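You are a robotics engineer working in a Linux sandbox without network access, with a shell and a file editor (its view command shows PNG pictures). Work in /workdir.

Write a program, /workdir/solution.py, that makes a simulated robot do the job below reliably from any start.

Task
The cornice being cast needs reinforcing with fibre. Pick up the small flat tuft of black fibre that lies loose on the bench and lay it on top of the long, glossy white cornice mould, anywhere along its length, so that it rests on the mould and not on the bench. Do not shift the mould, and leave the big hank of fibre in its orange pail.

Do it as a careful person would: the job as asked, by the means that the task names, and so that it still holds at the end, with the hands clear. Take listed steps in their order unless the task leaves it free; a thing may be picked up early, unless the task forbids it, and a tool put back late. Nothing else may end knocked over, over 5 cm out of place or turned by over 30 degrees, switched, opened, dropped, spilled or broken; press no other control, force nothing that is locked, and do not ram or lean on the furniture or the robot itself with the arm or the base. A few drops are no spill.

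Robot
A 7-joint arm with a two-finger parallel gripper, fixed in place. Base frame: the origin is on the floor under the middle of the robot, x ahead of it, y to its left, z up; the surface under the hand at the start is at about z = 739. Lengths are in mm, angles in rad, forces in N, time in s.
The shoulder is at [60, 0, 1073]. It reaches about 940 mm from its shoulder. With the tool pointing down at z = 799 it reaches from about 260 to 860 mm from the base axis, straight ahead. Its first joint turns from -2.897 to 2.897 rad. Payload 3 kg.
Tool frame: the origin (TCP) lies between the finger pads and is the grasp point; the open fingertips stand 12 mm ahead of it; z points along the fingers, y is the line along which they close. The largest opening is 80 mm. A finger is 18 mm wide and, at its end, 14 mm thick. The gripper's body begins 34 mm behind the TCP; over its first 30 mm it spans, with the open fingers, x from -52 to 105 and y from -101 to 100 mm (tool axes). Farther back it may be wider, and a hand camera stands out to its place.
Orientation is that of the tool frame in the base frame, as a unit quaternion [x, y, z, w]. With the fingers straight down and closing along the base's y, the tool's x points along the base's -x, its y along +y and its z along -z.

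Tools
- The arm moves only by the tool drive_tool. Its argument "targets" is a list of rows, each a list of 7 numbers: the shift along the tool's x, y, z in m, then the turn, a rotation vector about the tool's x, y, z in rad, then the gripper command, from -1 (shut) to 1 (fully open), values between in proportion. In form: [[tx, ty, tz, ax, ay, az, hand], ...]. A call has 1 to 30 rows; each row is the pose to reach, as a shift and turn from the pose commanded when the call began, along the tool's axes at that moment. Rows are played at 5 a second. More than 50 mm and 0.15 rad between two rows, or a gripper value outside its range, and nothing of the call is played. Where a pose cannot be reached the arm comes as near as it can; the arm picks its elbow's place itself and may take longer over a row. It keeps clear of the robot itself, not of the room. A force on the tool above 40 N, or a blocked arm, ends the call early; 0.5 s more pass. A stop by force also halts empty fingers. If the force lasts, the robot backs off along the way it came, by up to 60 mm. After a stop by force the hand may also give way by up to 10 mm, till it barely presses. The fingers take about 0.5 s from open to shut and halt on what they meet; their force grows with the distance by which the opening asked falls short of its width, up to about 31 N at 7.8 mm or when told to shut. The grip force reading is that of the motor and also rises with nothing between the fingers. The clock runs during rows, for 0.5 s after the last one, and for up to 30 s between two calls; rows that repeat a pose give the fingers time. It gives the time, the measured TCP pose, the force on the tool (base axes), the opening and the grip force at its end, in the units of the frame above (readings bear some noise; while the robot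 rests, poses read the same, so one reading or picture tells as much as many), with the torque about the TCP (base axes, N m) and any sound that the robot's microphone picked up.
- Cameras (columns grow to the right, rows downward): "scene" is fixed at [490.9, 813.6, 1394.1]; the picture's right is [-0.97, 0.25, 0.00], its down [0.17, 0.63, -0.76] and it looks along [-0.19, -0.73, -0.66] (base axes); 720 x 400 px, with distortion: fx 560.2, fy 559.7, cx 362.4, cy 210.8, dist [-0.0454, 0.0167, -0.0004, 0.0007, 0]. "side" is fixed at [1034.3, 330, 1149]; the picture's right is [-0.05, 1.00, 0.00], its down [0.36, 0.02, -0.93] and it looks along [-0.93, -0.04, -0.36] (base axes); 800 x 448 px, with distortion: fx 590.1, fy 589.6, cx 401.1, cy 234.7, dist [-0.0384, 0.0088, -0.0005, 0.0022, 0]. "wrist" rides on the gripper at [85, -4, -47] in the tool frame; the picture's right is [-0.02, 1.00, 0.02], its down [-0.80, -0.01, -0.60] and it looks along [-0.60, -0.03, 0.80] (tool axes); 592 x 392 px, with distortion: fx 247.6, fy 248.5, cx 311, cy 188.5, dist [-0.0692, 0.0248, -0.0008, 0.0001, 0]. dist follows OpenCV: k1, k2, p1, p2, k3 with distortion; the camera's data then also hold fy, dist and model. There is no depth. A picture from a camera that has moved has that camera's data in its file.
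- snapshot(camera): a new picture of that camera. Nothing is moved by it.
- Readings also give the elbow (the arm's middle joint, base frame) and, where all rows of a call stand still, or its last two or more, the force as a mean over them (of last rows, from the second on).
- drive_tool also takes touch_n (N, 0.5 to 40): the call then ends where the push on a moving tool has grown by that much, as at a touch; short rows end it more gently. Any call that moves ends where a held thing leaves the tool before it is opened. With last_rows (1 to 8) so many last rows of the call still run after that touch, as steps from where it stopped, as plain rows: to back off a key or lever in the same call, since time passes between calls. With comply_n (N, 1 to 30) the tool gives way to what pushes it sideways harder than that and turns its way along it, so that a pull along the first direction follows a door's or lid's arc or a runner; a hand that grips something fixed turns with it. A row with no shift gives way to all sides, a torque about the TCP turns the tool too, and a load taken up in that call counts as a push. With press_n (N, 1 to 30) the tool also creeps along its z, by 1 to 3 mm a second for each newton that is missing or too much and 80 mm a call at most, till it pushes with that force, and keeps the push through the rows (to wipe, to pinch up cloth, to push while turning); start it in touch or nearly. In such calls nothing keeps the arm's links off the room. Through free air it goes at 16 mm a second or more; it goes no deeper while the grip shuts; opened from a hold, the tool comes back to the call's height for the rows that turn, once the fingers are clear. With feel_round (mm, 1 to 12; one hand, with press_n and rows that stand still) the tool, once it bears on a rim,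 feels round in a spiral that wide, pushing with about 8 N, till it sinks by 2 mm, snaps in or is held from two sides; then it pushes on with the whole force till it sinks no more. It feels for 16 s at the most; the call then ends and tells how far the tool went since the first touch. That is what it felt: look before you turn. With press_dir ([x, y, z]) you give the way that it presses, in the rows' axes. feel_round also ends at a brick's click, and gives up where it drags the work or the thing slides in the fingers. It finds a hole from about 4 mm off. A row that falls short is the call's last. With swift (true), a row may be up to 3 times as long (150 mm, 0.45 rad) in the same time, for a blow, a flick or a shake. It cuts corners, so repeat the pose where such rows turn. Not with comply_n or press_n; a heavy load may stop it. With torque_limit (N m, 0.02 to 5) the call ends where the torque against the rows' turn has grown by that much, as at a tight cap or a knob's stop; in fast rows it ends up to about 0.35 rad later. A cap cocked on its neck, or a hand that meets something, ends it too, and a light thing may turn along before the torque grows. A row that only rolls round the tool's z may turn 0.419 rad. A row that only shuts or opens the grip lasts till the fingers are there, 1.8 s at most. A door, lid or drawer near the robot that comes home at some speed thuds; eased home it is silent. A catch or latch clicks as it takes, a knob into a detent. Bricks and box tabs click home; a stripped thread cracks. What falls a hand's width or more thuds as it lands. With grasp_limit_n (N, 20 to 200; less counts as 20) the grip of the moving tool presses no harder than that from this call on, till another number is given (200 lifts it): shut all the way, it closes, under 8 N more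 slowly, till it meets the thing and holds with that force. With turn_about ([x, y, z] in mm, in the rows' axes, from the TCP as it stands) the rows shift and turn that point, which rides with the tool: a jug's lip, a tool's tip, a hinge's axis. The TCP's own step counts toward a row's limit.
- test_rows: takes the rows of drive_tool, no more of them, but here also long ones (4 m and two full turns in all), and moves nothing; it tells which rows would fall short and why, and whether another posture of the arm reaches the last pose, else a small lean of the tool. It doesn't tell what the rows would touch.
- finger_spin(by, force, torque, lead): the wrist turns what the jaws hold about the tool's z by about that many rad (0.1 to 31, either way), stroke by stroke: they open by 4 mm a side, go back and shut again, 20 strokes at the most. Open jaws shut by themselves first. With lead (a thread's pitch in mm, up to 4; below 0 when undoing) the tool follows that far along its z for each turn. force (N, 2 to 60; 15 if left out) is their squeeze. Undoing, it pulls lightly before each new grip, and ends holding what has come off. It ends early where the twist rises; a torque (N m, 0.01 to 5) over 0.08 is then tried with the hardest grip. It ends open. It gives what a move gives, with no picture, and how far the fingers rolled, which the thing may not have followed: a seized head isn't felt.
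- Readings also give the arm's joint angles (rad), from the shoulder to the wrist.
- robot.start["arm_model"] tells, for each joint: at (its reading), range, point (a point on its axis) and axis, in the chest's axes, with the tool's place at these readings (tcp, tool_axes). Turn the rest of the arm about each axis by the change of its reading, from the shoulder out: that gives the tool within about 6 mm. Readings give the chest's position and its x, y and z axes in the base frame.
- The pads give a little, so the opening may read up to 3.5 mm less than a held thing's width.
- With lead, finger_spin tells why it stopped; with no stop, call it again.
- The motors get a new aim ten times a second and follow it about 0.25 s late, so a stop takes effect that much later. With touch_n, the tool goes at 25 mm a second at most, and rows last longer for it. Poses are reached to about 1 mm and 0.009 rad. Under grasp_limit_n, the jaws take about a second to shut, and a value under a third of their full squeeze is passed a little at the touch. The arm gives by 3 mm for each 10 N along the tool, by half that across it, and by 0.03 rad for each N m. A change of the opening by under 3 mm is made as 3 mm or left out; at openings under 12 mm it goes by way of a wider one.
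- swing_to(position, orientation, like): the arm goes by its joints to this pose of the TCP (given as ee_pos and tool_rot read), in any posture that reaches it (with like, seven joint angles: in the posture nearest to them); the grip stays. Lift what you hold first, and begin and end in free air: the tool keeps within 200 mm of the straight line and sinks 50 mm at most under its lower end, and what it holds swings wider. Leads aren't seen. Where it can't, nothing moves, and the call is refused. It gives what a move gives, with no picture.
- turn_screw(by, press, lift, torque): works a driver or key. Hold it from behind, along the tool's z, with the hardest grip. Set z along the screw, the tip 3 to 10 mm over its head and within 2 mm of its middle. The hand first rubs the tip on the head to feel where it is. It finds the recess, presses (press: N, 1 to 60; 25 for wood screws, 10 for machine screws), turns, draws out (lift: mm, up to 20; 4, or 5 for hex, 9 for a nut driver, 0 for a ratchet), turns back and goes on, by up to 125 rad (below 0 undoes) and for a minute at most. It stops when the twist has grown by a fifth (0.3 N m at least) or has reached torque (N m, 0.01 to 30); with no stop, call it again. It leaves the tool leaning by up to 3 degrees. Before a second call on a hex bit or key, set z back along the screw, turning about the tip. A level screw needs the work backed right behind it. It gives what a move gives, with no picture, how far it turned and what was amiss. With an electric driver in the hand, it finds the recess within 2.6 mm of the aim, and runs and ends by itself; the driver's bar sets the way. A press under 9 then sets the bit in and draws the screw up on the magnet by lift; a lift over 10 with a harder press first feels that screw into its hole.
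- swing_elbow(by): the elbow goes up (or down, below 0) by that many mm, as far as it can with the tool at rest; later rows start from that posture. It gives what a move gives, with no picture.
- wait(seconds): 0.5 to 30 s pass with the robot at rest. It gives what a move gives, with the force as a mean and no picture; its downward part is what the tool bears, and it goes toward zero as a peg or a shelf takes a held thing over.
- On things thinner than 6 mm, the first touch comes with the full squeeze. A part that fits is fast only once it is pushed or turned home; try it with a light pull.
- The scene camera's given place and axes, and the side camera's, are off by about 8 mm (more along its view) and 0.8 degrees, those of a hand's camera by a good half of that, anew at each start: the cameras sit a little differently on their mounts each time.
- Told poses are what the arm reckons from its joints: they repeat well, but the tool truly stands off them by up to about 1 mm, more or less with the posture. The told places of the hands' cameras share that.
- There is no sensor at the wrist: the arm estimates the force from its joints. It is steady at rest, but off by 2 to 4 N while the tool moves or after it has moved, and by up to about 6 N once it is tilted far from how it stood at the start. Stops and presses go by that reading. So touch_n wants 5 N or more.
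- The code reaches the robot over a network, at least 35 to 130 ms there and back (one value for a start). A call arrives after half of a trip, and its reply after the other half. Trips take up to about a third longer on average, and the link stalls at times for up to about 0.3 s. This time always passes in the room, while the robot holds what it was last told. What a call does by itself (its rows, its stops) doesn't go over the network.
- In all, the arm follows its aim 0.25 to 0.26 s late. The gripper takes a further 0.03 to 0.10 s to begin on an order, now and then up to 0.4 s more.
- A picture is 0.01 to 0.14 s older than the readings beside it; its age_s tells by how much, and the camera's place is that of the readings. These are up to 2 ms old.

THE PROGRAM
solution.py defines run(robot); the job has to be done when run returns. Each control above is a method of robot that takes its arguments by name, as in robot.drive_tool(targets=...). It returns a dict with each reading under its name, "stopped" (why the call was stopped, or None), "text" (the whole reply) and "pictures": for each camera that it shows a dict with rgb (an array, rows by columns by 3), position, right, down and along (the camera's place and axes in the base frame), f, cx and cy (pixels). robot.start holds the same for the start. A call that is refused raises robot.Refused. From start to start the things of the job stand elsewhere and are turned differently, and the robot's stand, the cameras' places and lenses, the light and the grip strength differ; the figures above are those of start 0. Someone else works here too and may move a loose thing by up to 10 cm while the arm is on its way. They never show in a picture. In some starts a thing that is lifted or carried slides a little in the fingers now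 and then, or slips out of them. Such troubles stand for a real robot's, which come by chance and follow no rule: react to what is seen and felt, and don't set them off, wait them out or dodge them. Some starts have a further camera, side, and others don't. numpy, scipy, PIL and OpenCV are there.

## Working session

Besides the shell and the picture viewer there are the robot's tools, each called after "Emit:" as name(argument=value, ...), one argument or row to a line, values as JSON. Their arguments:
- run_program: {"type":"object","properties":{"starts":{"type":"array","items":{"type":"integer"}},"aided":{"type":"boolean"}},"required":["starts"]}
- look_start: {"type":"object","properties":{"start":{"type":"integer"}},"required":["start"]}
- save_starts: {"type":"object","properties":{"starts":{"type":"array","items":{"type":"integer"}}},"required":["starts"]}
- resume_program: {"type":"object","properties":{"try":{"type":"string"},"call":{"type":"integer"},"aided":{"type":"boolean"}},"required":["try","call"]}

Start 0 reads:
time: 0.0
ee_pos: [246.0, 495.2, 1012.7]
tool_rot: [0.0, 1.0, 0.0, 0.0]
contact_force: [0.0, 0.0, 0.0]
ft_torque: [0.0, 0.0, 0.0]
finger_gap: 80.1
grip_force: 0.0
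joint angles: [1.196, 0.012, 0.016, 2.213, 0.0, 0.916, 1.211]
elbow: [90.0, 81.0, 1387.9]
chest position: [0.0, 0.1, 1073.0]
chest axes: [[1.0, 0.0, 0.0], [0.0, 1.0, 0.0], [0.0, 0.0, 1.0]]
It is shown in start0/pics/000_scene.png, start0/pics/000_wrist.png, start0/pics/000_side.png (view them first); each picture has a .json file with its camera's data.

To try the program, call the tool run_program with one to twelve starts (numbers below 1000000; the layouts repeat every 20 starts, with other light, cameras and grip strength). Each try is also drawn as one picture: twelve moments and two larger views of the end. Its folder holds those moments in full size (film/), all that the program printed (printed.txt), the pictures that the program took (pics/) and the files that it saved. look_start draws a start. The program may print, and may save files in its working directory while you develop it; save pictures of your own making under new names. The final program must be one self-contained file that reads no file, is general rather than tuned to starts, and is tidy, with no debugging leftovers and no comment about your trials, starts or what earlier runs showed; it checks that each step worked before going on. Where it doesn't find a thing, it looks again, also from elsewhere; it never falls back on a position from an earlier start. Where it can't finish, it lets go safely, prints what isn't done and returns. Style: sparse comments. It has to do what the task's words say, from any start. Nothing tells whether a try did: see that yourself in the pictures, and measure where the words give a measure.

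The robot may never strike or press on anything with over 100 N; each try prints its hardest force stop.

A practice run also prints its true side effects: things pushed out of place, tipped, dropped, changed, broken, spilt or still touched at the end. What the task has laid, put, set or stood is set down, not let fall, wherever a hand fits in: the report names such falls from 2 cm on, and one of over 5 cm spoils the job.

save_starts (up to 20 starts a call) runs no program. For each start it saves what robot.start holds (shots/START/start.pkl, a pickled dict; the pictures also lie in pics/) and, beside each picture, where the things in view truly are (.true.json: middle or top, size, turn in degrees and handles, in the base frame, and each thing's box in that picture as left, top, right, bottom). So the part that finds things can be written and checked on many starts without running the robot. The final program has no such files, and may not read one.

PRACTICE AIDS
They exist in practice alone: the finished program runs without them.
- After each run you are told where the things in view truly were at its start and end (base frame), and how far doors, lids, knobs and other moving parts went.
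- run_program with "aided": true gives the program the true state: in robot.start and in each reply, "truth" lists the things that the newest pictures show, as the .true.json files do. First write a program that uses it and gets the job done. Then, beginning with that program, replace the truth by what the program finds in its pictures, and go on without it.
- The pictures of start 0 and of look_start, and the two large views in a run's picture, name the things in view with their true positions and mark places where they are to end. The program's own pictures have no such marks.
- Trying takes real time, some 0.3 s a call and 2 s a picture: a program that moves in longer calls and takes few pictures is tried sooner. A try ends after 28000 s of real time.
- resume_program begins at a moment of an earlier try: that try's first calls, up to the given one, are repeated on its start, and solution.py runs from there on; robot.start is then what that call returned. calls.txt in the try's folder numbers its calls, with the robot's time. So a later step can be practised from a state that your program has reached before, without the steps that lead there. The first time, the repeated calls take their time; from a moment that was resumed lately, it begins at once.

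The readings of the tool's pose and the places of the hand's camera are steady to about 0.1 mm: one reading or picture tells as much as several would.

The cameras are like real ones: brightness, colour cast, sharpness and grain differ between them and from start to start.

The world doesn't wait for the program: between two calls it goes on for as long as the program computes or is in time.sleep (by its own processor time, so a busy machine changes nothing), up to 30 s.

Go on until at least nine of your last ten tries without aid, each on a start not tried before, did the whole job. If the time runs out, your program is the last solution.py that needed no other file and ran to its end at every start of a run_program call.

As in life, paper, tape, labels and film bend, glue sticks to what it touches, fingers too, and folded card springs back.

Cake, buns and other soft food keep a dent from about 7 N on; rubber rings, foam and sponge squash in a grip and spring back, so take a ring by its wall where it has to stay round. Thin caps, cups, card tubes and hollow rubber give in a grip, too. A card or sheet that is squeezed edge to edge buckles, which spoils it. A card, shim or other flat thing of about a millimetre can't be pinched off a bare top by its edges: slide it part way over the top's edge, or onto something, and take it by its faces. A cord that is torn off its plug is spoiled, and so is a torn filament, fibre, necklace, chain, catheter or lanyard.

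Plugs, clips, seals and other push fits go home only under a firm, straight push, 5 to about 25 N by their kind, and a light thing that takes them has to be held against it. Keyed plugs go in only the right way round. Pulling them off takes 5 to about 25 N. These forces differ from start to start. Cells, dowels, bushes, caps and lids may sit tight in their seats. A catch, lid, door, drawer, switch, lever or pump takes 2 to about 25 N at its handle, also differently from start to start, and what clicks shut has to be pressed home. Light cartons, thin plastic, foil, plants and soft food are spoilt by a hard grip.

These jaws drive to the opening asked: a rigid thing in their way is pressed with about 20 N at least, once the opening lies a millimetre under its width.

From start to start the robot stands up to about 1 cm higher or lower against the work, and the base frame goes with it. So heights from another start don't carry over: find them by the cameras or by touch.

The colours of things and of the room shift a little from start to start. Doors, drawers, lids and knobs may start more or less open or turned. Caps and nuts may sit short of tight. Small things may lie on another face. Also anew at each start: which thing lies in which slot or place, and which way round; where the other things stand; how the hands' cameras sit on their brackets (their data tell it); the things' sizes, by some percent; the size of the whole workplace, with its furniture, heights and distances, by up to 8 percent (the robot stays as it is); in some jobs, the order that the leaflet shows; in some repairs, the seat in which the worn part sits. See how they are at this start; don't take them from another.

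```bash
cd /workdir; ls -laR . | head -50; cat start0/pics/*.json
```

```text
.:
total 16
drwxr-xr-x  4 agent agent 4096 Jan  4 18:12 .
drwxr-xr-x 22 root  root  4096 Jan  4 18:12 ..
drwxr-xr-x  2 agent agent 4096 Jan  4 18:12 pics
drwxr-xr-x  3 agent agent 4096 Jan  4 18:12 start0

./pics:
total 8
drwxr-xr-x 2 agent agent 4096 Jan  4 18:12 .
drwxr-xr-x 4 agent agent 4096 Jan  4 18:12 ..

./start0:
total 12
drwxr-xr-x 3 agent agent 4096 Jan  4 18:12 .
drwxr-xr-x 4 agent agent 4096 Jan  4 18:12 ..
drwxr-xr-x 2 agent agent 4096 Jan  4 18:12 pics

./start0/pics:
total 1164
drwxr-xr-x 2 agent agent   4096 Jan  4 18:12 .
drwxr-xr-x 3 agent agent   4096 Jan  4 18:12 ..
-rw-r--r-- 1 agent agent    274 Jan  1  1970 000_scene.json
-rw-r--r-- 1 agent agent 418886 Jan  1  1970 000_scene.png
-rw-r--r-- 1 agent agent    276 Jan  1  1970 000_side.json
-rw-r--r-- 1 agent agent 452147 Jan  1  1970 000_side.png
-rw-r--r-- 1 agent agent    274 Jan  1  1970 000_wrist.json
-rw-r--r-- 1 agent agent 292518 Jan  1  1970 000_wrist.png
{"position": [490.9, 813.6, 1394.1], "right": [-0.967, 0.2549, 0.0], "down": [0.1671, 0.6336, -0.7554], "along": [-0.1926, -0.7304, -0.6553], "f": 560.2, "cx": 362.4, "cy": 210.8, "fy": 559.7, "dist": [-0.0454, 0.0167, -0.0004, 0.0007, 0], "model": "radial", "age_s": 0.084}{"position": [1034.3, 330.0, 1149.0], "right": [-0.0463, 0.9989, 0.0], "down": [0.3575, 0.0166, -0.9338], "along": [-0.9328, -0.0432, -0.3579], "f": 590.1, "cx": 401.1, "cy": 234.7, "fy": 589.6, "dist": [-0.0384, 0.0088, -0.0005, 0.0022, 0], "model": "radial", "age_s": 0.102}{"position": [160.3, 489.9, 1059.5], "right": [0.0244, 0.9995, -0.018], "down": [0.803, -0.0089, 0.5958], "along": [0.5954, -0.0291, -0.803], "f": 247.6, "cx": 311.0, "cy": 188.5, "fy": 248.5, "dist": [-0.0692, 0.0248, -0.0008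, 0.0001, 0], "model": "radial", "age_s": 0.032}
```

View /workdir/start0/pics/000_scene.png

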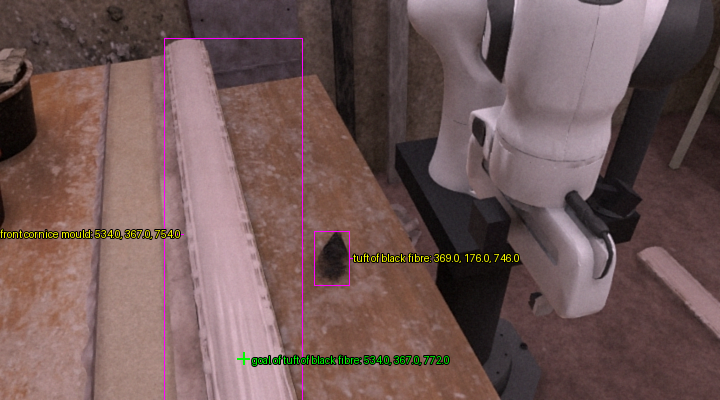

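View /workdir/start0/pics/000_wrist.png

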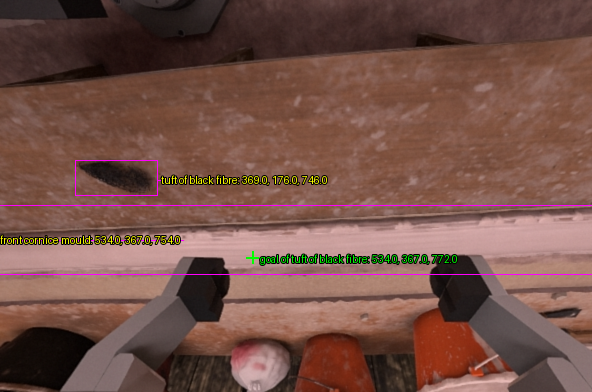

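View /workdir/start0/pics/000_side.png

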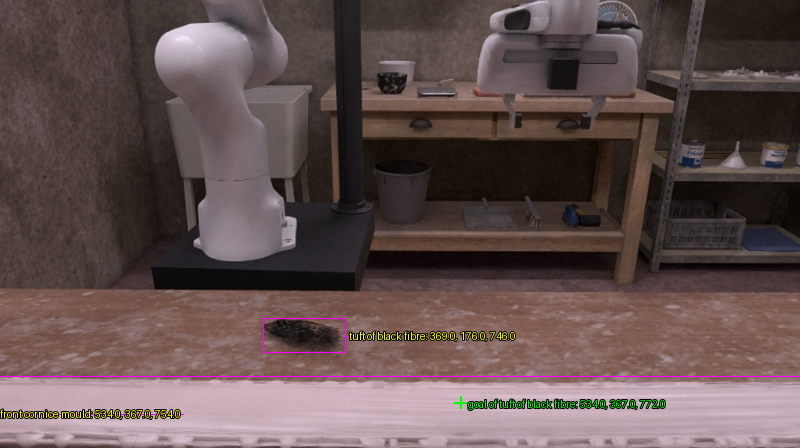

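Emit:
save_starts(
  starts=[0,1,2,3,4,5,6,7,8,9,10,11,12,13,14,15,16,17,18,19],
)

```text
shots/0: start.pkl, pics/000_scene.true.json, pics/000_wrist.true.json, pics/000_side.true.json
shots/1: start.pkl, pics/000_scene.true.json, pics/000_wrist.true.json, pics/000_side.true.json
shots/2: start.pkl, pics/000_scene.true.json, pics/000_wrist.true.json, pics/000_side.true.json
shots/3: start.pkl, pics/000_scene.true.json, pics/000_wrist.true.json, pics/000_side.true.json
shots/4: start.pkl, pics/000_scene.true.json, pics/000_wrist.true.json, pics/000_side.true.json
shots/5: start.pkl, pics/000_scene.true.json, pics/000_wrist.true.json, pics/000_side.true.json
shots/6: start.pkl, pics/000_scene.true.json, pics/000_wrist.true.json, pics/000_side.true.json
shots/7: start.pkl, pics/000_scene.true.json, pics/000_wrist.true.json, pics/000_side.true.json
shots/8: start.pkl, pics/000_scene.true.json, pics/000_wrist.true.json, pics/000_side.true.json
shots/9: start.pkl, pics/000_scene.true.json, pics/000_wrist.true.json, pics/000_side.true.json
shots/10: start.pkl, pics/000_scene.true.json, pics/000_wrist.true.json, pics/000_side.true.json
shots/11: start.pkl, pics/000_scene.true.json, pics/000_wrist.true.json, pics/000_side.true.json
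shots/12: start.pkl, pics/000_scene.true.json, pics/000_wrist.true.json, pics/000_side.true.json
shots/13: start.pkl, pics/000_scene.true.json, pics/000_wrist.true.json, pics/000_side.true.json
shots/14: start.pkl, pics/000_scene.true.json, pics/000_wrist.true.json, pics/000_side.true.json
shots/15: start.pkl, pics/000_scene.true.json, pics/000_wrist.true.json, pics/000_side.true.json
shots/16: start.pkl, pics/000_scene.true.json, pics/000_wrist.true.json, pics/000_side.true.json
shots/17: start.pkl, pics/000_scene.true.json, pics/000_wrist.true.json, pics/000_side.true.json
shots/18: start.pkl, pics/000_scene.true.json, pics/000_wrist.true.json, pics/000_side.true.json
shots/19: start.pkl, pics/000_scene.true.json, pics/000_wrist.true.json, pics/000_side.true.json
```

```bash
cd /workdir; ls shots/0 shots/0/pics; cat shots/0/pics/*.true.json; echo; python3 -c "
import pickle,json
d=pickle.load(open('shots/0/start.pkl','rb'))
for k,v in d.items():
    if k!='pictures': print(k,repr(v))
for k,v in d['pictures'].items(): print(k,{a:b for a,b in v.items() if a!='rgb'})
for s in range(20):
    d=pickle.load(open(f'shots/{s}/start.pkl','rb'))
    print(s,d['ee_pos'],d['tool_rot'],list(d['pictures']), d['pictures']['scene']['position'])
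    seen={}
    for c in d['pictures']:
        t=json.load(open(f'shots/{s}/pics/000_{c}.true.json'))
        print('   ',c,t)
"; nproc; python3 -c "import cv2,scipy,numpy;print(cv2.__version__,scipy.__version__,numpy.__version__)"
```

```text
shots/0:
pics
start.pkl

shots/0/pics:
000_scene.json
000_scene.png
000_scene.true.json
000_side.json
000_side.png
000_side.true.json
000_wrist.json
000_wrist.png
000_wrist.true.json
{"time_s": 0.0, "things": [{"name": "tuft of black fibre", "centre": [369.0, 176.0, 746.0], "corners": [[399.0, 220.0, 744.0], [373.0, 229.0, 744.0], [343.0, 115.0, 744.0], [352.0, 112.0, 744.0]], "top_z": 754.0, "box": [314, 231, 349, 285]}, {"name": "front cornice mould", "centre": [534.0, 367.0, 754.0], "size": [2247.0, 108.0, 29.0], "yaw": -87.0, "tilt": 0, "foot_top_z": [739.0, 769.0], "box": [164, 38, 302, 425]}]}{"time_s": 0.0, "things": [{"name": "tuft of black fibre", "centre": [369.0, 176.0, 746.0], "corners": [[399.0, 220.0, 744.0], [373.0, 229.0, 744.0], [343.0, 115.0, 744.0], [352.0, 112.0, 744.0]], "top_z": 754.0, "box": [263, 318, 345, 352]}, {"name": "front cornice mould", "centre": [534.0, 367.0, 754.0], "size": [2247.0, 108.0, 29.0], "yaw": -87.0, "tilt": 0, "foot_top_z": [739.0, 769.0], "box": [-18, 376, 824, 457]}]}{"time_s": 0.0, "things": [{"name": "tuft of black fibre", "centre": [369.0, 176.0, 746.0], "corners": [[399.0, 220.0, 744.0], [373.0, 229.0, 744.0], [343.0, 115.0, 744.0], [352.0, 112.0, 744.0]], "top_z": 754.0, "box": [75, 160, 157, 195]}, {"name": "front cornice mould", "centre": [534.0, 367.0, 754.0], "size": [2247.0, 108.0, 29.0], "yaw": -87.0, "tilt": 0, "foot_top_z": [739.0, 769.0], "box": [-2, 205, 625, 274]}]}
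stopped None
text 'time: 0.0\nee_pos: [246.0, 495.2, 1012.7]\ntool_rot: [0.0, 1.0, 0.0, 0.0]\ncontact_force: [0.0, 0.0, 0.0]\nft_torque: [0.0, 0.0, 0.0]\nfinger_gap: 80.1\ngrip_force: 0.0\njoint angles: [1.196, 0.012, 0.016, 2.213, 0.0, 0.916, 1.211]\nelbow: [90.0, 81.0, 1387.9]\nchest position: [0.0, 0.1, 1073.0]\nchest axes: [[1.0, 0.0, 0.0], [0.0, 1.0, 0.0], [0.0, 0.0, 1.0]]'
time 0.0
ee_pos [246.0, 495.2, 1012.7]
tool_rot [0.0, 1.0, 0.0, 0.0]
contact_force [0.0, 0.0, 0.0]
ft_torque [0.0, 0.0, 0.0]
finger_gap 80.1
grip_force 0.0
joint angles [1.196, 0.012, 0.016, 2.213, 0.0, 0.916, 1.211]
elbow [90.0, 81.0, 1387.9]
chest position [0.0, 0.1, 1073.0]
chest axes [[1.0, 0.0, 0.0], [0.0, 1.0, 0.0], [0.0, 0.0, 1.0]]
arm_model {'at': [1.19625, 0.01152, 0.01518, 2.2136, -0.00052, 0.91665, 1.21126], 'range': [[-2.86234, 2.86234], [-1.72788, 1.72788], [-2.86234, 2.86234], [0.10472, 3.03687], [-2.86234, 2.86234], [-0.57596, 3.12414], [-3.64774, 2.07694]], 'point': [[60.0, 0.0, 0.0], [60.0, 0.0, 0.0], [61.3, 3.4, 316.0], [90.4, 80.6, 315.0], [215.2, 412.8, 146.8], [215.2, 412.8, 146.8], [246.1, 495.2, 39.7]], 'axis': [[0.0, 0.0, 1.0], [-0.9307, 0.3659, 0.0], [0.0042, 0.0107, 0.9999], [-0.9361, 0.3518, 0.0002], [0.279, 0.7428, -0.6087], [-0.9362, 0.3515, -0.0002], [0.0001, -0.0003, -1.0]], 'slides': [False, False, False, False, False, False, False], 'tcp': [246.1, 495.2, -60.3], 'tool_axes': [[-1.0, -0.0005, -0.0001], [-0.0005, 1.0, -0.0003], [0.0001, -0.0003, -1.0]]}
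scene {'position': array([ 490.9,  813.6, 1394.1]), 'right': array([-0.967 ,  0.2549,  0.    ]), 'down': array([ 0.1671,  0.6336, -0.7554]), 'along': array([-0.1926, -0.7304, -0.6553]), 'f': 560.2, 'cx': 362.4, 'cy': 210.8, 'fy': 559.7, 'dist': array([-0.0454,  0.0167, -0.0004,  0.0007,  0.    ]), 'model': 'radial', 'age_s': 0.084}
wrist {'position': array([ 160.3,  489.9, 1059.5]), 'right': array([ 0.0244,  0.9995, -0.018 ]), 'down': array([ 0.803 , -0.0089,  0.5958]), 'along': array([ 0.5954, -0.0291, -0.803 ]), 'f': 247.6, 'cx': 311.0, 'cy': 188.5, 'fy': 248.5, 'dist': array([-0.0692,  0.0248, -0.0008,  0.0001,  0.    ]), 'model': 'radial', 'age_s': 0.032}
side {'position': array([1034.3,  330. , 1149. ]), 'right': array([-0.0463,  0.9989,  0.    ]), 'down': array([ 0.3575,  0.0166, -0.9338]), 'along': array([-0.9328, -0.0432, -0.3579]), 'f': 590.1, 'cx': 401.1, 'cy': 234.7, 'fy': 589.6, 'dist': array([-0.0384,  0.0088, -0.0005,  0.0022,  0.    ]), 'model': 'radial', 'age_s': 0.102}
0 [246.0, 495.2, 1012.7] [0.0, 1.0, 0.0, 0.0] ['scene', 'wrist', 'side'] [ 490.9  813.6 1394.1]
    scene {'time_s': 0.0, 'things': [{'name': 'tuft of black fibre', 'centre': [369.0, 176.0, 746.0], 'corners': [[399.0, 220.0, 744.0], [373.0, 229.0, 744.0], [343.0, 115.0, 744.0], [352.0, 112.0, 744.0]], 'top_z': 754.0, 'box': [314, 231, 349, 285]}, {'name': 'front cornice mould', 'centre': [534.0, 367.0, 754.0], 'size': [2247.0, 108.0, 29.0], 'yaw': -87.0, 'tilt': 0, 'foot_top_z': [739.0, 769.0], 'box': [164, 38, 302, 425]}]}
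    wrist {'time_s': 0.0, 'things': [{'name': 'tuft of black fibre', 'centre': [369.0, 176.0, 746.0], 'corners': [[399.0, 220.0, 744.0], [373.0, 229.0, 744.0], [343.0, 115.0, 744.0], [352.0, 112.0, 744.0]], 'top_z': 754.0, 'box': [75, 160, 157, 195]}, {'name': 'front cornice mould', 'centre': [534.0, 367.0, 754.0], 'size': [2247.0, 108.0, 29.0], 'yaw': -87.0, 'tilt': 0, 'foot_top_z': [739.0, 769.0], 'box': [-2, 205, 625, 274]}]}
    side {'time_s': 0.0, 'things': [{'name': 'tuft of black fibre', 'centre': [369.0, 176.0, 746.0], 'corners': [[399.0, 220.0, 744.0], [373.0, 229.0, 744.0], [343.0, 115.0, 744.0], [352.0, 112.0, 744.0]], 'top_z': 754.0, 'box': [263, 318, 345, 352]}, {'name': 'front cornice mould', 'centre': [534.0, 367.0, 754.0], 'size': [2247.0, 108.0, 29.0], 'yaw': -87.0, 'tilt': 0, 'foot_top_z': [739.0, 769.0], 'box': [-18, 376, 824, 457]}]}
1 [322.9, -255.3, 998.6] [0.001, 1.0, 0.001, 0.001] ['scene', 'wrist', 'side'] [ 897.6  518.9 1727.5]
    scene {'time_s': 0.0, 'things': [{'name': 'tuft of black fibre', 'centre': [392.0, -62.0, 779.0], 'corners': [[420.0, -14.0, 777.0], [393.0, -7.0, 777.0], [368.0, -127.0, 778.0], [377.0, -130.0, 778.0]], 'top_z': 788.0, 'box': [328, 204, 360, 244]}, {'name': 'front cornice mould', 'centre': [551.0, 148.0, 788.0], 'size': [2346.0, 112.0, 31.0], 'yaw': -84.0, 'tilt': 0, 'foot_top_z': [772.0, 803.0], 'box': [17, 86, 527, 409]}]}
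    wrist {'time_s': 0.0, 'things': [{'name': 'tuft of black fibre', 'centre': [392.0, -62.0, 779.0], 'corners': [[420.0, -14.0, 777.0], [393.0, -7.0, 777.0], [368.0, -127.0, 778.0], [377.0, -130.0, 778.0]], 'top_z': 788.0, 'box': [378, 180, 465, 223]}, {'name': 'front cornice mould', 'centre': [551.0, 148.0, 788.0], 'size': [2346.0, 112.0, 31.0], 'yaw': -84.0, 'tilt': 0, 'foot_top_z': [772.0, 803.0], 'box': [-25, 243, 595, 336]}]}
    side {'time_s': 0.0, 'things': [{'name': 'tuft of black fibre', 'centre': [392.0, -62.0, 779.0], 'corners': [[420.0, -14.0, 777.0], [393.0, -7.0, 777.0], [368.0, -127.0, 778.0], [377.0, -130.0, 778.0]], 'top_z': 788.0, 'box': [394, 332, 451, 379]}, {'name': 'front cornice mould', 'centre': [551.0, 148.0, 788.0], 'size': [2346.0, 112.0, 31.0], 'yaw': -84.0, 'tilt': 0, 'foot_top_z': [772.0, 803.0], 'box': [488, 161, 641, 456]}]}
2 [408.4, -57.5, 1026.8] [0.001, 1.0, 0.0, -0.001] ['scene', 'wrist', 'side'] [1003.2  209.7 1281.6]
    scene {'time_s': 0.0, 'things': [{'name': 'tuft of black fibre', 'centre': [378.0, 80.0, 764.0], 'corners': [[411.0, 124.0, 762.0], [385.0, 135.0, 762.0], [348.0, 18.0, 763.0], [356.0, 14.0, 763.0]], 'top_z': 773.0, 'box': [301, 268, 377, 307]}, {'name': 'front cornice mould', 'centre': [559.0, 271.0, 773.0], 'size': [2339.0, 112.0, 31.0], 'yaw': -90.0, 'tilt': 0, 'foot_top_z': [757.0, 788.0], 'box': [-17, 304, 745, 420]}]}
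    wrist {'time_s': 0.0, 'things': [{'name': 'tuft of black fibre', 'centre': [378.0, 80.0, 764.0], 'corners': [[411.0, 124.0, 762.0], [385.0, 135.0, 762.0], [348.0, 18.0, 763.0], [356.0, 14.0, 763.0]], 'top_z': 773.0, 'box': [377, 91, 473, 154]}, {'name': 'front cornice mould', 'centre': [559.0, 271.0, 773.0], 'size': [2339.0, 112.0, 31.0], 'yaw': -90.0, 'tilt': 0, 'foot_top_z': [757.0, 788.0], 'box': [-6, 183, 597, 282]}]}
    side {'time_s': 0.0, 'things': [{'name': 'tuft of black fibre', 'centre': [378.0, 80.0, 764.0], 'corners': [[411.0, 124.0, 762.0], [385.0, 135.0, 762.0], [348.0, 18.0, 763.0], [356.0, 14.0, 763.0]], 'top_z': 773.0, 'box': [361, 285, 406, 331]}, {'name': 'front cornice mould', 'centre': [559.0, 271.0, 773.0], 'size': [2339.0, 112.0, 31.0], 'yaw': -90.0, 'tilt': 0, 'foot_top_z': [757.0, 788.0], 'box': [179, 149, 367, 466]}]}
3 [313.4, 424.3, 968.1] [0.0, 1.0, 0.0, 0.0] ['scene', 'wrist', 'side'] [ 974.5  260.5 1359. ]
    scene {'time_s': 0.0, 'things': [{'name': 'tuft of black fibre', 'centre': [417.0, 90.0, 750.0], 'corners': [[452.0, 130.0, 749.0], [427.0, 142.0, 749.0], [384.0, 33.0, 749.0], [392.0, 29.0, 749.0]], 'top_z': 759.0, 'box': [237, 239, 307, 276]}, {'name': 'front cornice mould', 'centre': [604.0, 260.0, 759.0], 'size': [2246.0, 108.0, 29.0], 'yaw': -94.0, 'tilt': 0, 'foot_top_z': [744.0, 773.0], 'box': [-5, 293, 747, 416]}]}
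    wrist {'time_s': 0.0, 'things': [{'name': 'tuft of black fibre', 'centre': [417.0, 90.0, 750.0], 'corners': [[452.0, 130.0, 749.0], [427.0, 142.0, 749.0], [384.0, 33.0, 749.0], [392.0, 29.0, 749.0]], 'top_z': 759.0, 'box': [18, 177, 102, 229]}, {'name': 'front cornice mould', 'centre': [604.0, 260.0, 759.0], 'size': [2246.0, 108.0, 29.0], 'yaw': -94.0, 'tilt': 0, 'foot_top_z': [744.0, 773.0], 'box': [-23, 238, 620, 365]}]}
    side {'time_s': 0.0, 'things': [{'name': 'tuft of black fibre', 'centre': [417.0, 90.0, 750.0], 'corners': [[452.0, 130.0, 749.0], [427.0, 142.0, 749.0], [384.0, 33.0, 749.0], [392.0, 29.0, 749.0]], 'top_z': 759.0, 'box': [398, 306, 445, 341]}, {'name': 'front cornice mould', 'centre': [604.0, 260.0, 759.0], 'size': [2246.0, 108.0, 29.0], 'yaw': -94.0, 'tilt': 0, 'foot_top_z': [744.0, 773.0], 'box': [457, 127, 559, 461]}]}
4 [456.0, 125.3, 1025.3] [0.0, 1.0, 0.0, 0.0] ['scene', 'wrist', 'side'] [ 991.   713.  1562.8]
    scene {'time_s': 0.0, 'things': [{'name': 'tuft of black fibre', 'centre': [336.0, 131.0, 758.0], 'corners': [[364.0, 176.0, 756.0], [338.0, 184.0, 756.0], [311.0, 68.0, 757.0], [320.0, 66.0, 757.0]], 'top_z': 767.0, 'box': [351, 212, 387, 244]}, {'name': 'front cornice mould', 'centre': [496.0, 329.0, 767.0], 'size': [2267.0, 109.0, 30.0], 'yaw': -85.0, 'tilt': 0, 'foot_top_z': [752.0, 781.0], 'box': [43, 116, 597, 402]}]}
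    wrist {'time_s': 0.0, 'things': [{'name': 'tuft of black fibre', 'centre': [336.0, 131.0, 758.0], 'corners': [[364.0, 176.0, 756.0], [338.0, 184.0, 756.0], [311.0, 68.0, 757.0], [320.0, 66.0, 757.0]], 'top_z': 767.0, 'box': [253, -4, 342, 28]}, {'name': 'front cornice mould', 'centre': [496.0, 329.0, 767.0], 'size': [2267.0, 109.0, 30.0], 'yaw': -85.0, 'tilt': 0, 'foot_top_z': [752.0, 781.0], 'box': [-7, 50, 611, 234]}]}
    side {'time_s': 0.0, 'things': [{'name': 'tuft of black fibre', 'centre': [336.0, 131.0, 758.0], 'corners': [[364.0, 176.0, 756.0], [338.0, 184.0, 756.0], [311.0, 68.0, 757.0], [320.0, 66.0, 757.0]], 'top_z': 767.0, 'box': [385, 315, 435, 353]}, {'name': 'front cornice mould', 'centre': [496.0, 329.0, 767.0], 'size': [2267.0, 109.0, 30.0], 'yaw': -85.0, 'tilt': 0, 'foot_top_z': [752.0, 781.0], 'box': [149, 188, 383, 460]}]}
5 [321.0, 458.5, 1113.5] [0.0, 1.0, 0.0, 0.001] ['scene', 'wrist', 'side'] [ 875.8  290.3 1557.6]
    scene {'time_s': 0.0, 'things': [{'name': 'tuft of black fibre', 'centre': [371.0, 112.0, 860.0], 'corners': [[411.0, 159.0, 858.0], [383.0, 172.0, 858.0], [333.0, 46.0, 859.0], [342.0, 42.0, 859.0]], 'top_z': 870.0, 'box': [216, 208, 295, 252]}, {'name': 'front cornice mould', 'centre': [586.0, 309.0, 870.0], 'size': [2590.0, 124.0, 34.0], 'yaw': -94.0, 'tilt': 0, 'foot_top_z': [853.0, 887.0], 'box': [-2, 293, 754, 409]}]}
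    wrist {'time_s': 0.0, 'things': [{'name': 'tuft of black fibre', 'centre': [371.0, 112.0, 860.0], 'corners': [[411.0, 159.0, 858.0], [383.0, 172.0, 858.0], [333.0, 46.0, 859.0], [342.0, 42.0, 859.0]], 'top_z': 870.0, 'box': [15, 148, 124, 200]}, {'name': 'front cornice mould', 'centre': [586.0, 309.0, 870.0], 'size': [2590.0, 124.0, 34.0], 'yaw': -94.0, 'tilt': 0, 'foot_top_z': [853.0, 887.0], 'box': [-12, 236, 620, 293]}]}
    side {'time_s': 0.0, 'things': [{'name': 'tuft of black fibre', 'centre': [371.0, 112.0, 860.0], 'corners': [[411.0, 159.0, 858.0], [383.0, 172.0, 858.0], [333.0, 46.0, 859.0], [342.0, 42.0, 859.0]], 'top_z': 870.0, 'box': [210, 371, 337, 407]}, {'name': 'front cornice mould', 'centre': [586.0, 309.0, 870.0], 'size': [2590.0, 124.0, 34.0], 'yaw': -94.0, 'tilt': 0, 'foot_top_z': [853.0, 887.0], 'box': [86, 302, 848, 477]}]}
6 [464.3, -139.6, 1019.4] [-0.002, 1.0, 0.0, 0.0] ['scene', 'wrist', 'side'] [ 986.8  169.8 1320.9]
    scene {'time_s': 0.0, 'things': [{'name': 'tuft of black fibre', 'centre': [351.0, 104.0, 756.0], 'corners': [[378.0, 151.0, 754.0], [352.0, 158.0, 754.0], [327.0, 41.0, 754.0], [336.0, 38.0, 755.0]], 'top_z': 764.0, 'box': [327, 258, 403, 290]}, {'name': 'front cornice mould', 'centre': [509.0, 307.0, 764.0], 'size': [2291.0, 110.0, 30.0], 'yaw': -84.0, 'tilt': 0, 'foot_top_z': [749.0, 779.0], 'box': [-23, 327, 733, 409]}]}
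    wrist {'time_s': 0.0, 'things': [{'name': 'tuft of black fibre', 'centre': [351.0, 104.0, 756.0], 'corners': [[378.0, 151.0, 754.0], [352.0, 158.0, 754.0], [327.0, 41.0, 754.0], [336.0, 38.0, 755.0]], 'top_z': 764.0, 'box': [425, 21, 524, 90]}, {'name': 'front cornice mould', 'centre': [509.0, 307.0, 764.0], 'size': [2291.0, 110.0, 30.0], 'yaw': -84.0, 'tilt': 0, 'foot_top_z': [749.0, 779.0], 'box': [-64, 132, 642, 249]}]}
    side {'time_s': 0.0, 'things': [{'name': 'tuft of black fibre', 'centre': [351.0, 104.0, 756.0], 'corners': [[378.0, 151.0, 754.0], [352.0, 158.0, 754.0], [327.0, 41.0, 754.0], [336.0, 38.0, 755.0]], 'top_z': 764.0, 'box': [384, 328, 466, 359]}, {'name': 'front cornice mould', 'centre': [509.0, 307.0, 764.0], 'size': [2291.0, 110.0, 30.0], 'yaw': -84.0, 'tilt': 0, 'foot_top_z': [749.0, 779.0], 'box': [-6, 211, 574, 460]}]}
7 [392.2, 169.1, 1149.5] [0.001, 1.0, 0.0, 0.0] ['scene', 'wrist', 'side'] [ 934.7  180.  1461.5]
    scene {'time_s': 0.0, 'things': [{'name': 'tuft of black fibre', 'centre': [352.0, 147.0, 861.0], 'corners': [[383.0, 200.0, 859.0], [353.0, 209.0, 859.0], [325.0, 75.0, 860.0], [335.0, 72.0, 860.0]], 'top_z': 871.0, 'box': [175, 266, 275, 303]}, {'name': 'front cornice mould', 'centre': [530.0, 413.0, 871.0], 'size': [2617.0, 125.0, 34.0], 'yaw': -84.0, 'tilt': 0, 'foot_top_z': [854.0, 888.0], 'box': [76, 214, 724, 404]}]}
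    wrist {'time_s': 0.0, 'things': [{'name': 'tuft of black fibre', 'centre': [352.0, 147.0, 861.0], 'corners': [[383.0, 200.0, 859.0], [353.0, 209.0, 859.0], [325.0, 75.0, 860.0], [335.0, 72.0, 860.0]], 'top_z': 871.0, 'box': [195, 44, 306, 109]}, {'name': 'front cornice mould', 'centre': [530.0, 413.0, 871.0], 'size': [2617.0, 125.0, 34.0], 'yaw': -84.0, 'tilt': 0, 'foot_top_z': [854.0, 888.0], 'box': [-37, 160, 593, 235]}]}
    side {'time_s': 0.0, 'things': [{'name': 'tuft of black fibre', 'centre': [352.0, 147.0, 861.0], 'corners': [[383.0, 200.0, 859.0], [353.0, 209.0, 859.0], [325.0, 75.0, 860.0], [335.0, 72.0, 860.0]], 'top_z': 871.0, 'box': [479, 338, 581, 376]}, {'name': 'front cornice mould', 'centre': [530.0, 413.0, 871.0], 'size': [2617.0, 125.0, 34.0], 'yaw': -84.0, 'tilt': 0, 'foot_top_z': [854.0, 888.0], 'box': [-14, 179, 730, 458]}]}
< truncated lines 65-70 >
...[2294.0, 110.0, 30.0], 'yaw': -85.0, 'tilt': 0, 'foot_top_z': [745.0, 775.0], 'box': [275, 204, 747, 402]}]}
    wrist {'time_s': 0.0, 'things': [{'name': 'tuft of black fibre', 'centre': [365.0, 155.0, 752.0], 'corners': [[393.0, 201.0, 750.0], [367.0, 209.0, 750.0], [342.0, 91.0, 750.0], [350.0, 89.0, 750.0]], 'top_z': 760.0, 'box': [140, 262, 214, 291]}, {'name': 'front cornice mould', 'centre': [525.0, 358.0, 760.0], 'size': [2294.0, 110.0, 30.0], 'yaw': -85.0, 'tilt': 0, 'foot_top_z': [745.0, 775.0], 'box': [-26, 303, 612, 343]}]}
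    side {'time_s': 0.0, 'things': [{'name': 'tuft of black fibre', 'centre': [365.0, 155.0, 752.0], 'corners': [[393.0, 201.0, 750.0], [367.0, 209.0, 750.0], [342.0, 91.0, 750.0], [350.0, 89.0, 750.0]], 'top_z': 760.0, 'box': [304, 259, 348, 304]}, {'name': 'front cornice mould', 'centre': [525.0, 358.0, 760.0], 'size': [2294.0, 110.0, 30.0], 'yaw': -85.0, 'tilt': 0, 'foot_top_z': [745.0, 775.0], 'box': [56, 135, 365, 452]}]}
10 [484.5, -135.5, 1004.8] [0.0, 1.0, 0.0, -0.001] ['scene', 'wrist', 'side'] [ 945.8  113.1 1355.8]
    scene {'time_s': 0.0, 'things': [{'name': 'tuft of black fibre', 'centre': [347.0, 77.0, 762.0], 'corners': [[383.0, 116.0, 761.0], [359.0, 129.0, 761.0], [310.0, 20.0, 761.0], [318.0, 16.0, 761.0]], 'top_z': 771.0, 'box': [343, 247, 414, 286]}, {'name': 'front cornice mould', 'centre': [542.0, 242.0, 771.0], 'size': [2278.0, 109.0, 30.0], 'yaw': -96.0, 'tilt': 0, 'foot_top_z': [756.0, 786.0], 'box': [-20, 258, 728, 412]}]}
    wrist {'time_s': 0.0, 'things': [{'name': 'tuft of black fibre', 'centre': [347.0, 77.0, 762.0], 'corners': [[383.0, 116.0, 761.0], [359.0, 129.0, 761.0], [310.0, 20.0, 761.0], [318.0, 16.0, 761.0]], 'top_z': 771.0, 'box': [475, -13, 545, 24]}, {'name': 'front cornice mould', 'centre': [542.0, 242.0, 771.0], 'size': [2278.0, 109.0, 30.0], 'yaw': -96.0, 'tilt': 0, 'foot_top_z': [756.0, 786.0], 'box': [-3, 47, 616, 183]}]}
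    side {'time_s': 0.0, 'things': [{'name': 'tuft of black fibre', 'centre': [347.0, 77.0, 762.0], 'corners': [[383.0, 116.0, 761.0], [359.0, 129.0, 761.0], [310.0, 20.0, 761.0], [318.0, 16.0, 761.0]], 'top_z': 771.0, 'box': [383, 329, 454, 362]}, {'name': 'front cornice mould', 'centre': [542.0, 242.0, 771.0], 'size': [2278.0, 109.0, 30.0], 'yaw': -96.0, 'tilt': 0, 'foot_top_z': [756.0, 786.0], 'box': [11, 194, 526, 460]}]}
11 [428.0, -10.0, 1099.6] [0.0, 1.0, 0.001, 0.001] ['scene', 'wrist', 'side'] [ 927.8  517.  1794.3]
    scene {'time_s': 0.0, 'things': [{'name': 'tuft of black fibre', 'centre': [321.0, 151.0, 792.0], 'corners': [[349.0, 199.0, 790.0], [322.0, 207.0, 790.0], [298.0, 84.0, 791.0], [307.0, 82.0, 791.0]], 'top_z': 801.0, 'box': [376, 202, 418, 243]}, {'name': 'front cornice mould', 'centre': [482.0, 364.0, 801.0], 'size': [2380.0, 114.0, 31.0], 'yaw': -84.0, 'tilt': 0, 'foot_top_z': [785.0, 817.0], 'box': [4, 111, 676, 404]}]}
    wrist {'time_s': 0.0, 'things': [{'name': 'tuft of black fibre', 'centre': [321.0, 151.0, 792.0], 'corners': [[349.0, 199.0, 790.0], [322.0, 207.0, 790.0], [298.0, 84.0, 791.0], [307.0, 82.0, 791.0]], 'top_z': 801.0, 'box': [350, -8, 459, 60]}, {'name': 'front cornice mould', 'centre': [482.0, 364.0, 801.0], 'size': [2380.0, 114.0, 31.0], 'yaw': -84.0, 'tilt': 0, 'foot_top_z': [785.0, 817.0], 'box': [-34, 93, 629, 286]}]}
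    side {'time_s': 0.0, 'things': [{'name': 'tuft of black fibre', 'centre': [321.0, 151.0, 792.0], 'corners': [[349.0, 199.0, 790.0], [322.0, 207.0, 790.0], [298.0, 84.0, 791.0], [307.0, 82.0, 791.0]], 'top_z': 801.0, 'box': [284, 336, 385, 365]}, {'name': 'front cornice mould', 'centre': [482.0, 364.0, 801.0], 'size': [2380.0, 114.0, 31.0], 'yaw': -84.0, 'tilt': 0, 'foot_top_z': [785.0, 817.0], 'box': [198, 224, 805, 465]}]}
12 [403.7, 387.9, 992.1] [0.0, 1.0, 0.0, 0.0] ['scene', 'wrist', 'side'] [ 746.5  567.9 1434.9]
    scene {'time_s': 0.0, 'things': [{'name': 'tuft of black fibre', 'centre': [380.0, 141.0, 778.0], 'corners': [[411.0, 185.0, 776.0], [385.0, 195.0, 776.0], [351.0, 78.0, 776.0], [360.0, 75.0, 776.0]], 'top_z': 787.0, 'box': [283, 202, 329, 258]}, {'name': 'front cornice mould', 'centre': [554.0, 335.0, 786.0], 'size': [2326.0, 112.0, 30.0], 'yaw': -88.0, 'tilt': 0, 'foot_top_z': [771.0, 802.0], 'box': [-4, 93, 418, 407]}]}
    wrist {'time_s': 0.0, 'things': [{'name': 'tuft of black fibre', 'centre': [380.0, 141.0, 778.0], 'corners': [[411.0, 185.0, 776.0], [385.0, 195.0, 776.0], [351.0, 78.0, 776.0], [360.0, 75.0, 776.0]], 'top_z': 787.0, 'box': [-1, 69, 135, 136]}, {'name': 'front cornice mould', 'centre': [554.0, 335.0, 786.0], 'size': [2326.0, 112.0, 30.0], 'yaw': -88.0, 'tilt': 0, 'foot_top_z': [771.0, 802.0], 'box': [-4, 184, 610, 251]}]}
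    side {'time_s': 0.0, 'things': [{'name': 'tuft of black fibre', 'centre': [380.0, 141.0, 778.0], 'corners': [[411.0, 185.0, 776.0], [385.0, 195.0, 776.0], [351.0, 78.0, 776.0], [360.0, 75.0, 776.0]], 'top_z': 787.0, 'box': [384, 302, 450, 339]}, {'name': 'front cornice mould', 'centre': [554.0, 335.0, 786.0], 'size': [2326.0, 112.0, 30.0], 'yaw': -88.0, 'tilt': 0, 'foot_top_z': [771.0, 802.0], 'box': [47, 147, 503, 455]}]}
13 [406.5, 47.1, 1058.7] [0.0, 1.0, 0.0, 0.0] ['scene', 'wrist', 'side'] [ 624.9  551.2 1506.4]
    scene {'time_s': 0.0, 'things': [{'name': 'tuft of black fibre', 'centre': [362.0, 22.0, 829.0], 'corners': [[397.0, 70.0, 827.0], [369.0, 82.0, 827.0], [330.0, -45.0, 827.0], [339.0, -49.0, 828.0]], 'top_z': 839.0, 'box': [319, 179, 360, 243]}, {'name': 'front cornice mould', 'centre': [557.0, 230.0, 838.0], 'size': [2534.0, 122.0, 33.0], 'yaw': -90.0, 'tilt': 0, 'foot_top_z': [822.0, 855.0], 'box': [67, -15, 350, 403]}]}
    wrist {'time_s': 0.0, 'things': [{'name': 'tuft of black fibre', 'centre': [362.0, 22.0, 829.0], 'corners': [[397.0, 70.0, 827.0], [369.0, 82.0, 827.0], [330.0, -45.0, 827.0], [339.0, -49.0, 828.0]], 'top_z': 839.0, 'box': [223, 68, 336, 132]}, {'name': 'front cornice mould', 'centre': [557.0, 230.0, 838.0], 'size': [2534.0, 122.0, 33.0], 'yaw': -90.0, 'tilt': 0, 'foot_top_z': [822.0, 855.0], 'box': [-30, 178, 640, 250]}]}
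    side {'time_s': 0.0, 'things': [{'name': 'tuft of black fibre', 'centre': [362.0, 22.0, 829.0], 'corners': [[397.0, 70.0, 827.0], [369.0, 82.0, 827.0], [330.0, -45.0, 827.0], [339.0, -49.0, 828.0]], 'top_z': 839.0, 'box': [270, 317, 359, 355]}, {'name': 'front cornice mould', 'centre': [557.0, 230.0, 838.0], 'size': [2534.0, 122.0, 33.0], 'yaw': -90.0, 'tilt': 0, 'foot_top_z': [822.0, 855.0], 'box': [-25, 350, 805, 462]}]}
14 [401.3, 106.9, 998.1] [0.0, 1.0, 0.0, 0.0] ['scene', 'wrist', 'side'] [ 145.   635.9 1467.4]
    scene {'time_s': 0.0, 'things': [{'name': 'tuft of black fibre', 'centre': [367.0, 115.0, 782.0], 'corners': [[404.0, 156.0, 780.0], [380.0, 169.0, 780.0], [330.0, 56.0, 781.0], [339.0, 52.0, 781.0]], 'top_z': 791.0, 'box': [347, 257, 414, 300]}, {'name': 'front cornice mould', 'centre': [568.0, 287.0, 791.0], 'size': [2348.0, 113.0, 31.0], 'yaw': -96.0, 'tilt': 0, 'foot_top_z': [775.0, 806.0], 'box': [67, 108, 436, 408]}]}
    wrist {'time_s': 0.0, 'things': [{'name': 'tuft of black fibre', 'centre': [367.0, 115.0, 782.0], 'corners': [[404.0, 156.0, 780.0], [380.0, 169.0, 780.0], [330.0, 56.0, 781.0], [339.0, 52.0, 781.0]], 'top_z': 791.0, 'box': [224, 64, 347, 136]}, {'name': 'front cornice mould', 'centre': [568.0, 287.0, 791.0], 'size': [2348.0, 113.0, 31.0], 'yaw': -96.0, 'tilt': 0, 'foot_top_z': [775.0, 806.0], 'box': [-9, 189, 601, 268]}]}
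    side {'time_s': 0.0, 'things': [{'name': 'tuft of black fibre', 'centre': [367.0, 115.0, 782.0], 'corners': [[404.0, 156.0, 780.0], [380.0, 169.0, 780.0], [330.0, 56.0, 781.0], [339.0, 52.0, 781.0]], 'top_z': 791.0, 'box': [432, 332, 489, 380]}, {'name': 'front cornice mould', 'centre': [568.0, 287.0, 791.0], 'size': [2348.0, 113.0, 31.0], 'yaw': -96.0, 'tilt': 0, 'foot_top_z': [775.0, 806.0], 'box': [464, 175, 758, 464]}]}
15 [423.8, 92.1, 1132.1] [0.002, 1.0, 0.001, -0.001] ['scene', 'wrist', 'side'] [ 901.   -36.1 1471.2]
    scene {'time_s': 0.0, 'things': [{'name': 'tuft of black fibre', 'centre': [356.0, 68.0, 837.0], 'corners': [[396.0, 112.0, 835.0], [370.0, 126.0, 835.0], [317.0, 5.0, 836.0], [326.0, 0.0, 836.0]], 'top_z': 847.0, 'box': [248, 252, 341, 287]}, {'name': 'front cornice mould', 'centre': [571.0, 252.0, 847.0], 'size': [2514.0, 121.0, 33.0], 'yaw': -96.0, 'tilt': 0, 'foot_top_z': [830.0, 863.0], 'box': [32, 231, 741, 402]}]}
    wrist {'time_s': 0.0, 'things': [{'name': 'tuft of black fibre', 'centre': [356.0, 68.0, 837.0], 'corners': [[396.0, 112.0, 835.0], [370.0, 126.0, 835.0], [317.0, 5.0, 836.0], [326.0, 0.0, 836.0]], 'top_z': 847.0, 'box': [232, 11, 350, 103]}, {'name': 'front cornice mould', 'centre': [571.0, 252.0, 847.0], 'size': [2514.0, 121.0, 33.0], 'yaw': -96.0, 'tilt': 0, 'foot_top_z': [830.0, 863.0], 'box': [-26, 110, 613, 302]}]}
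    side {'time_s': 0.0, 'things': [{'name': 'tuft of black fibre', 'centre': [356.0, 68.0, 837.0], 'corners': [[396.0, 112.0, 835.0], [370.0, 126.0, 835.0], [317.0, 5.0, 836.0], [326.0, 0.0, 836.0]], 'top_z': 847.0, 'box': [356, 304, 410, 345]}, {'name': 'front cornice mould', 'centre': [571.0, 252.0, 847.0], 'size': [2514.0, 121.0, 33.0], 'yaw': -96.0, 'tilt': 0, 'foot_top_z': [830.0, 863.0], 'box': [-12, 219, 533, 452]}]}
16 [466.2, 2.0, 1005.4] [-0.001, 1.0, -0.001, 0.0] ['scene', 'wrist', 'side'] [ -93.2  645.8 1310.2]
    scene {'time_s': 0.0, 'things': [{'name': 'tuft of black fibre', 'centre': [351.0, 157.0, 747.0], 'corners': [[379.0, 203.0, 746.0], [353.0, 211.0, 746.0], [327.0, 94.0, 746.0], [335.0, 92.0, 746.0]], 'top_z': 756.0, 'box': [335, 281, 406, 315]}, {'name': 'front cornice mould', 'centre': [510.0, 358.0, 756.0], 'size': [2281.0, 109.0, 30.0], 'yaw': -85.0, 'tilt': 0, 'foot_top_z': [741.0, 771.0], 'box': [6, 97, 532, 404]}]}
    wrist {'time_s': 0.0, 'things': [{'name': 'tuft of black fibre', 'centre': [351.0, 157.0, 747.0], 'corners': [[379.0, 203.0, 746.0], [353.0, 211.0, 746.0], [327.0, 94.0, 746.0], [335.0, 92.0, 746.0]], 'top_z': 756.0, 'box': [396, -13, 494, 32]}, {'name': 'front cornice mould', 'centre': [510.0, 358.0, 756.0], 'size': [2281.0, 109.0, 30.0], 'yaw': -85.0, 'tilt': 0, 'foot_top_z': [741.0, 771.0], 'box': [-29, 90, 598, 260]}]}
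    side {'time_s': 0.0, 'things': [{'name': 'tuft of black fibre', 'centre': [351.0, 157.0, 747.0], 'corners': [[379.0, 203.0, 746.0], [353.0, 211.0, 746.0], [327.0, 94.0, 746.0], [335.0, 92.0, 746.0]], 'top_z': 756.0, 'box': [363, 314, 438, 350]}, {'name': 'front cornice mould', 'centre': [510.0, 358.0, 756.0], 'size': [2281.0, 109.0, 30.0], 'yaw': -85.0, 'tilt': 0, 'foot_top_z': [741.0, 771.0], 'box': [-13, 292, 805, 454]}]}
17 [419.2, 62.8, 1040.7] [0.001, 1.0, 0.0, -0.001] ['scene', 'wrist', 'side'] [ 795.1  349.3 1566.1]
    scene {'time_s': 0.0, 'things': [{'name': 'tuft of black fibre', 'centre': [356.0, 151.0, 829.0], 'corners': [[390.0, 200.0, 827.0], [361.0, 210.0, 827.0], [326.0, 83.0, 827.0], [336.0, 79.0, 827.0]], 'top_z': 838.0, 'box': [317, 205, 385, 255]}, {'name': 'front cornice mould', 'centre': [543.0, 365.0, 838.0], 'size': [2526.0, 121.0, 33.0], 'yaw': -88.0, 'tilt': 0, 'foot_top_z': [822.0, 855.0], 'box': [0, 201, 717, 411]}]}
    wrist {'time_s': 0.0, 'things': [{'name': 'tuft of black fibre', 'centre': [356.0, 151.0, 829.0], 'corners': [[390.0, 200.0, 827.0], [361.0, 210.0, 827.0], [326.0, 83.0, 827.0], [336.0, 79.0, 827.0]], 'top_z': 838.0, 'box': [300, 34, 430, 114]}, {'name': 'front cornice mould', 'centre': [543.0, 365.0, 838.0], 'size': [2526.0, 121.0, 33.0], 'yaw': -88.0, 'tilt': 0, 'foot_top_z': [822.0, 855.0], 'box': [-7, 167, 608, 279]}]}
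    side {'time_s': 0.0, 'things': [{'name': 'tuft of black fibre', 'centre': [356.0, 151.0, 829.0], 'corners': [[390.0, 200.0, 827.0], [361.0, 210.0, 827.0], [326.0, 83.0, 827.0], [336.0, 79.0, 827.0]], 'top_z': 838.0, 'box': [378, 323, 458, 357]}, {'name': 'front cornice mould', 'centre': [543.0, 365.0, 838.0], 'size': [2526.0, 121.0, 33.0], 'yaw': -88.0, 'tilt': 0, 'foot_top_z': [822.0, 855.0], 'box': [-20, 190, 556, 463]}]}
18 [536.3, 18.7, 1118.2] [0.0, 1.0, 0.0, 0.0] ['scene', 'wrist', 'side'] [ 286.8 -511.7 1421.3]
    scene {'time_s': 0.0, 'things': [{'name': 'tuft of black fibre', 'centre': [356.0, 26.0, 844.0], 'corners': [[391.0, 75.0, 843.0], [362.0, 86.0, 843.0], [324.0, -43.0, 843.0], [334.0, -47.0, 843.0]], 'top_z': 854.0, 'box': [300, 302, 349, 383]}, {'name': 'front cornice mould', 'centre': [551.0, 239.0, 854.0], 'size': [2570.0, 123.0, 34.0], 'yaw': -89.0, 'tilt': 0, 'foot_top_z': [837.0, 871.0], 'box': [285, 19, 563, 405]}]}
    wrist {'time_s': 0.0, 'things': [{'name': 'tuft of black fibre', 'centre': [356.0, 26.0, 844.0], 'corners': [[391.0, 75.0, 843.0], [362.0, 86.0, 843.0], [324.0, -43.0, 843.0], [334.0, -47.0, 843.0]], 'top_z': 854.0, 'box': [251, -7, 336, 28]}, {'name': 'front cornice mould', 'centre': [551.0, 239.0, 854.0], 'size': [2570.0, 123.0, 34.0], 'yaw': -89.0, 'tilt': 0, 'foot_top_z': [837.0, 871.0], 'box': [-17, 78, 602, 219]}]}
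    side {'time_s': 0.0, 'things': [{'name': 'tuft of black fibre', 'centre': [356.0, 26.0, 844.0], 'corners': [[391.0, 75.0, 843.0], [362.0, 86.0, 843.0], [324.0, -43.0, 843.0], [334.0, -47.0, 843.0]], 'top_z': 854.0, 'box': [369, 245, 422, 297]}, {'name': 'front cornice mould', 'centre': [551.0, 239.0, 854.0], 'size': [2570.0, 123.0, 34.0], 'yaw': -89.0, 'tilt': 0, 'foot_top_z': [837.0, 871.0], 'box': [-4, 113, 551, 464]}]}
19 [416.3, 12.3, 1109.1] [-0.001, 1.0, -0.001, 0.0] ['scene', 'wrist', 'side'] [ 702.9  563.4 1506.8]
    scene {'time_s': 0.0, 'things': [{'name': 'tuft of black fibre', 'centre': [356.0, 98.0, 835.0], 'corners': [[397.0, 141.0, 833.0], [370.0, 156.0, 833.0], [316.0, 35.0, 833.0], [325.0, 31.0, 833.0]], 'top_z': 844.0, 'box': [331, 198, 371, 260]}, {'name': 'front cornice mould', 'centre': [573.0, 280.0, 844.0], 'size': [2517.0, 121.0, 33.0], 'yaw': -97.0, 'tilt': 0, 'foot_top_z': [828.0, 861.0], 'box': [58, 0, 378, 417]}]}
    wrist {'time_s': 0.0, 'things': [{'name': 'tuft of black fibre', 'centre': [356.0, 98.0, 835.0], 'corners': [[397.0, 141.0, 833.0], [370.0, 156.0, 833.0], [316.0, 35.0, 833.0], [325.0, 31.0, 833.0]], 'top_z': 844.0, 'box': [307, 59, 392, 124]}, {'name': 'front cornice mould', 'centre': [573.0, 280.0, 844.0], 'size': [2517.0, 121.0, 33.0], 'yaw': -97.0, 'tilt': 0, 'foot_top_z': [828.0, 861.0], 'box': [-3, 149, 613, 246]}]}
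    side {'time_s': 0.0, 'things': [{'name': 'tuft of black fibre', 'centre': [356.0, 98.0, 835.0], 'corners': [[397.0, 141.0, 833.0], [370.0, 156.0, 833.0], [316.0, 35.0, 833.0], [325.0, 31.0, 833.0]], 'top_z': 844.0, 'box': [283, 336, 394, 369]}, {'name': 'front cornice mould', 'centre': [573.0, 280.0, 844.0], 'size': [2517.0, 121.0, 33.0], 'yaw': -97.0, 'tilt': 0, 'foot_top_z': [828.0, 861.0], 'box': [109, 285, 827, 471]}]}
2
4.12.0 1.16.1 2.3.5
```

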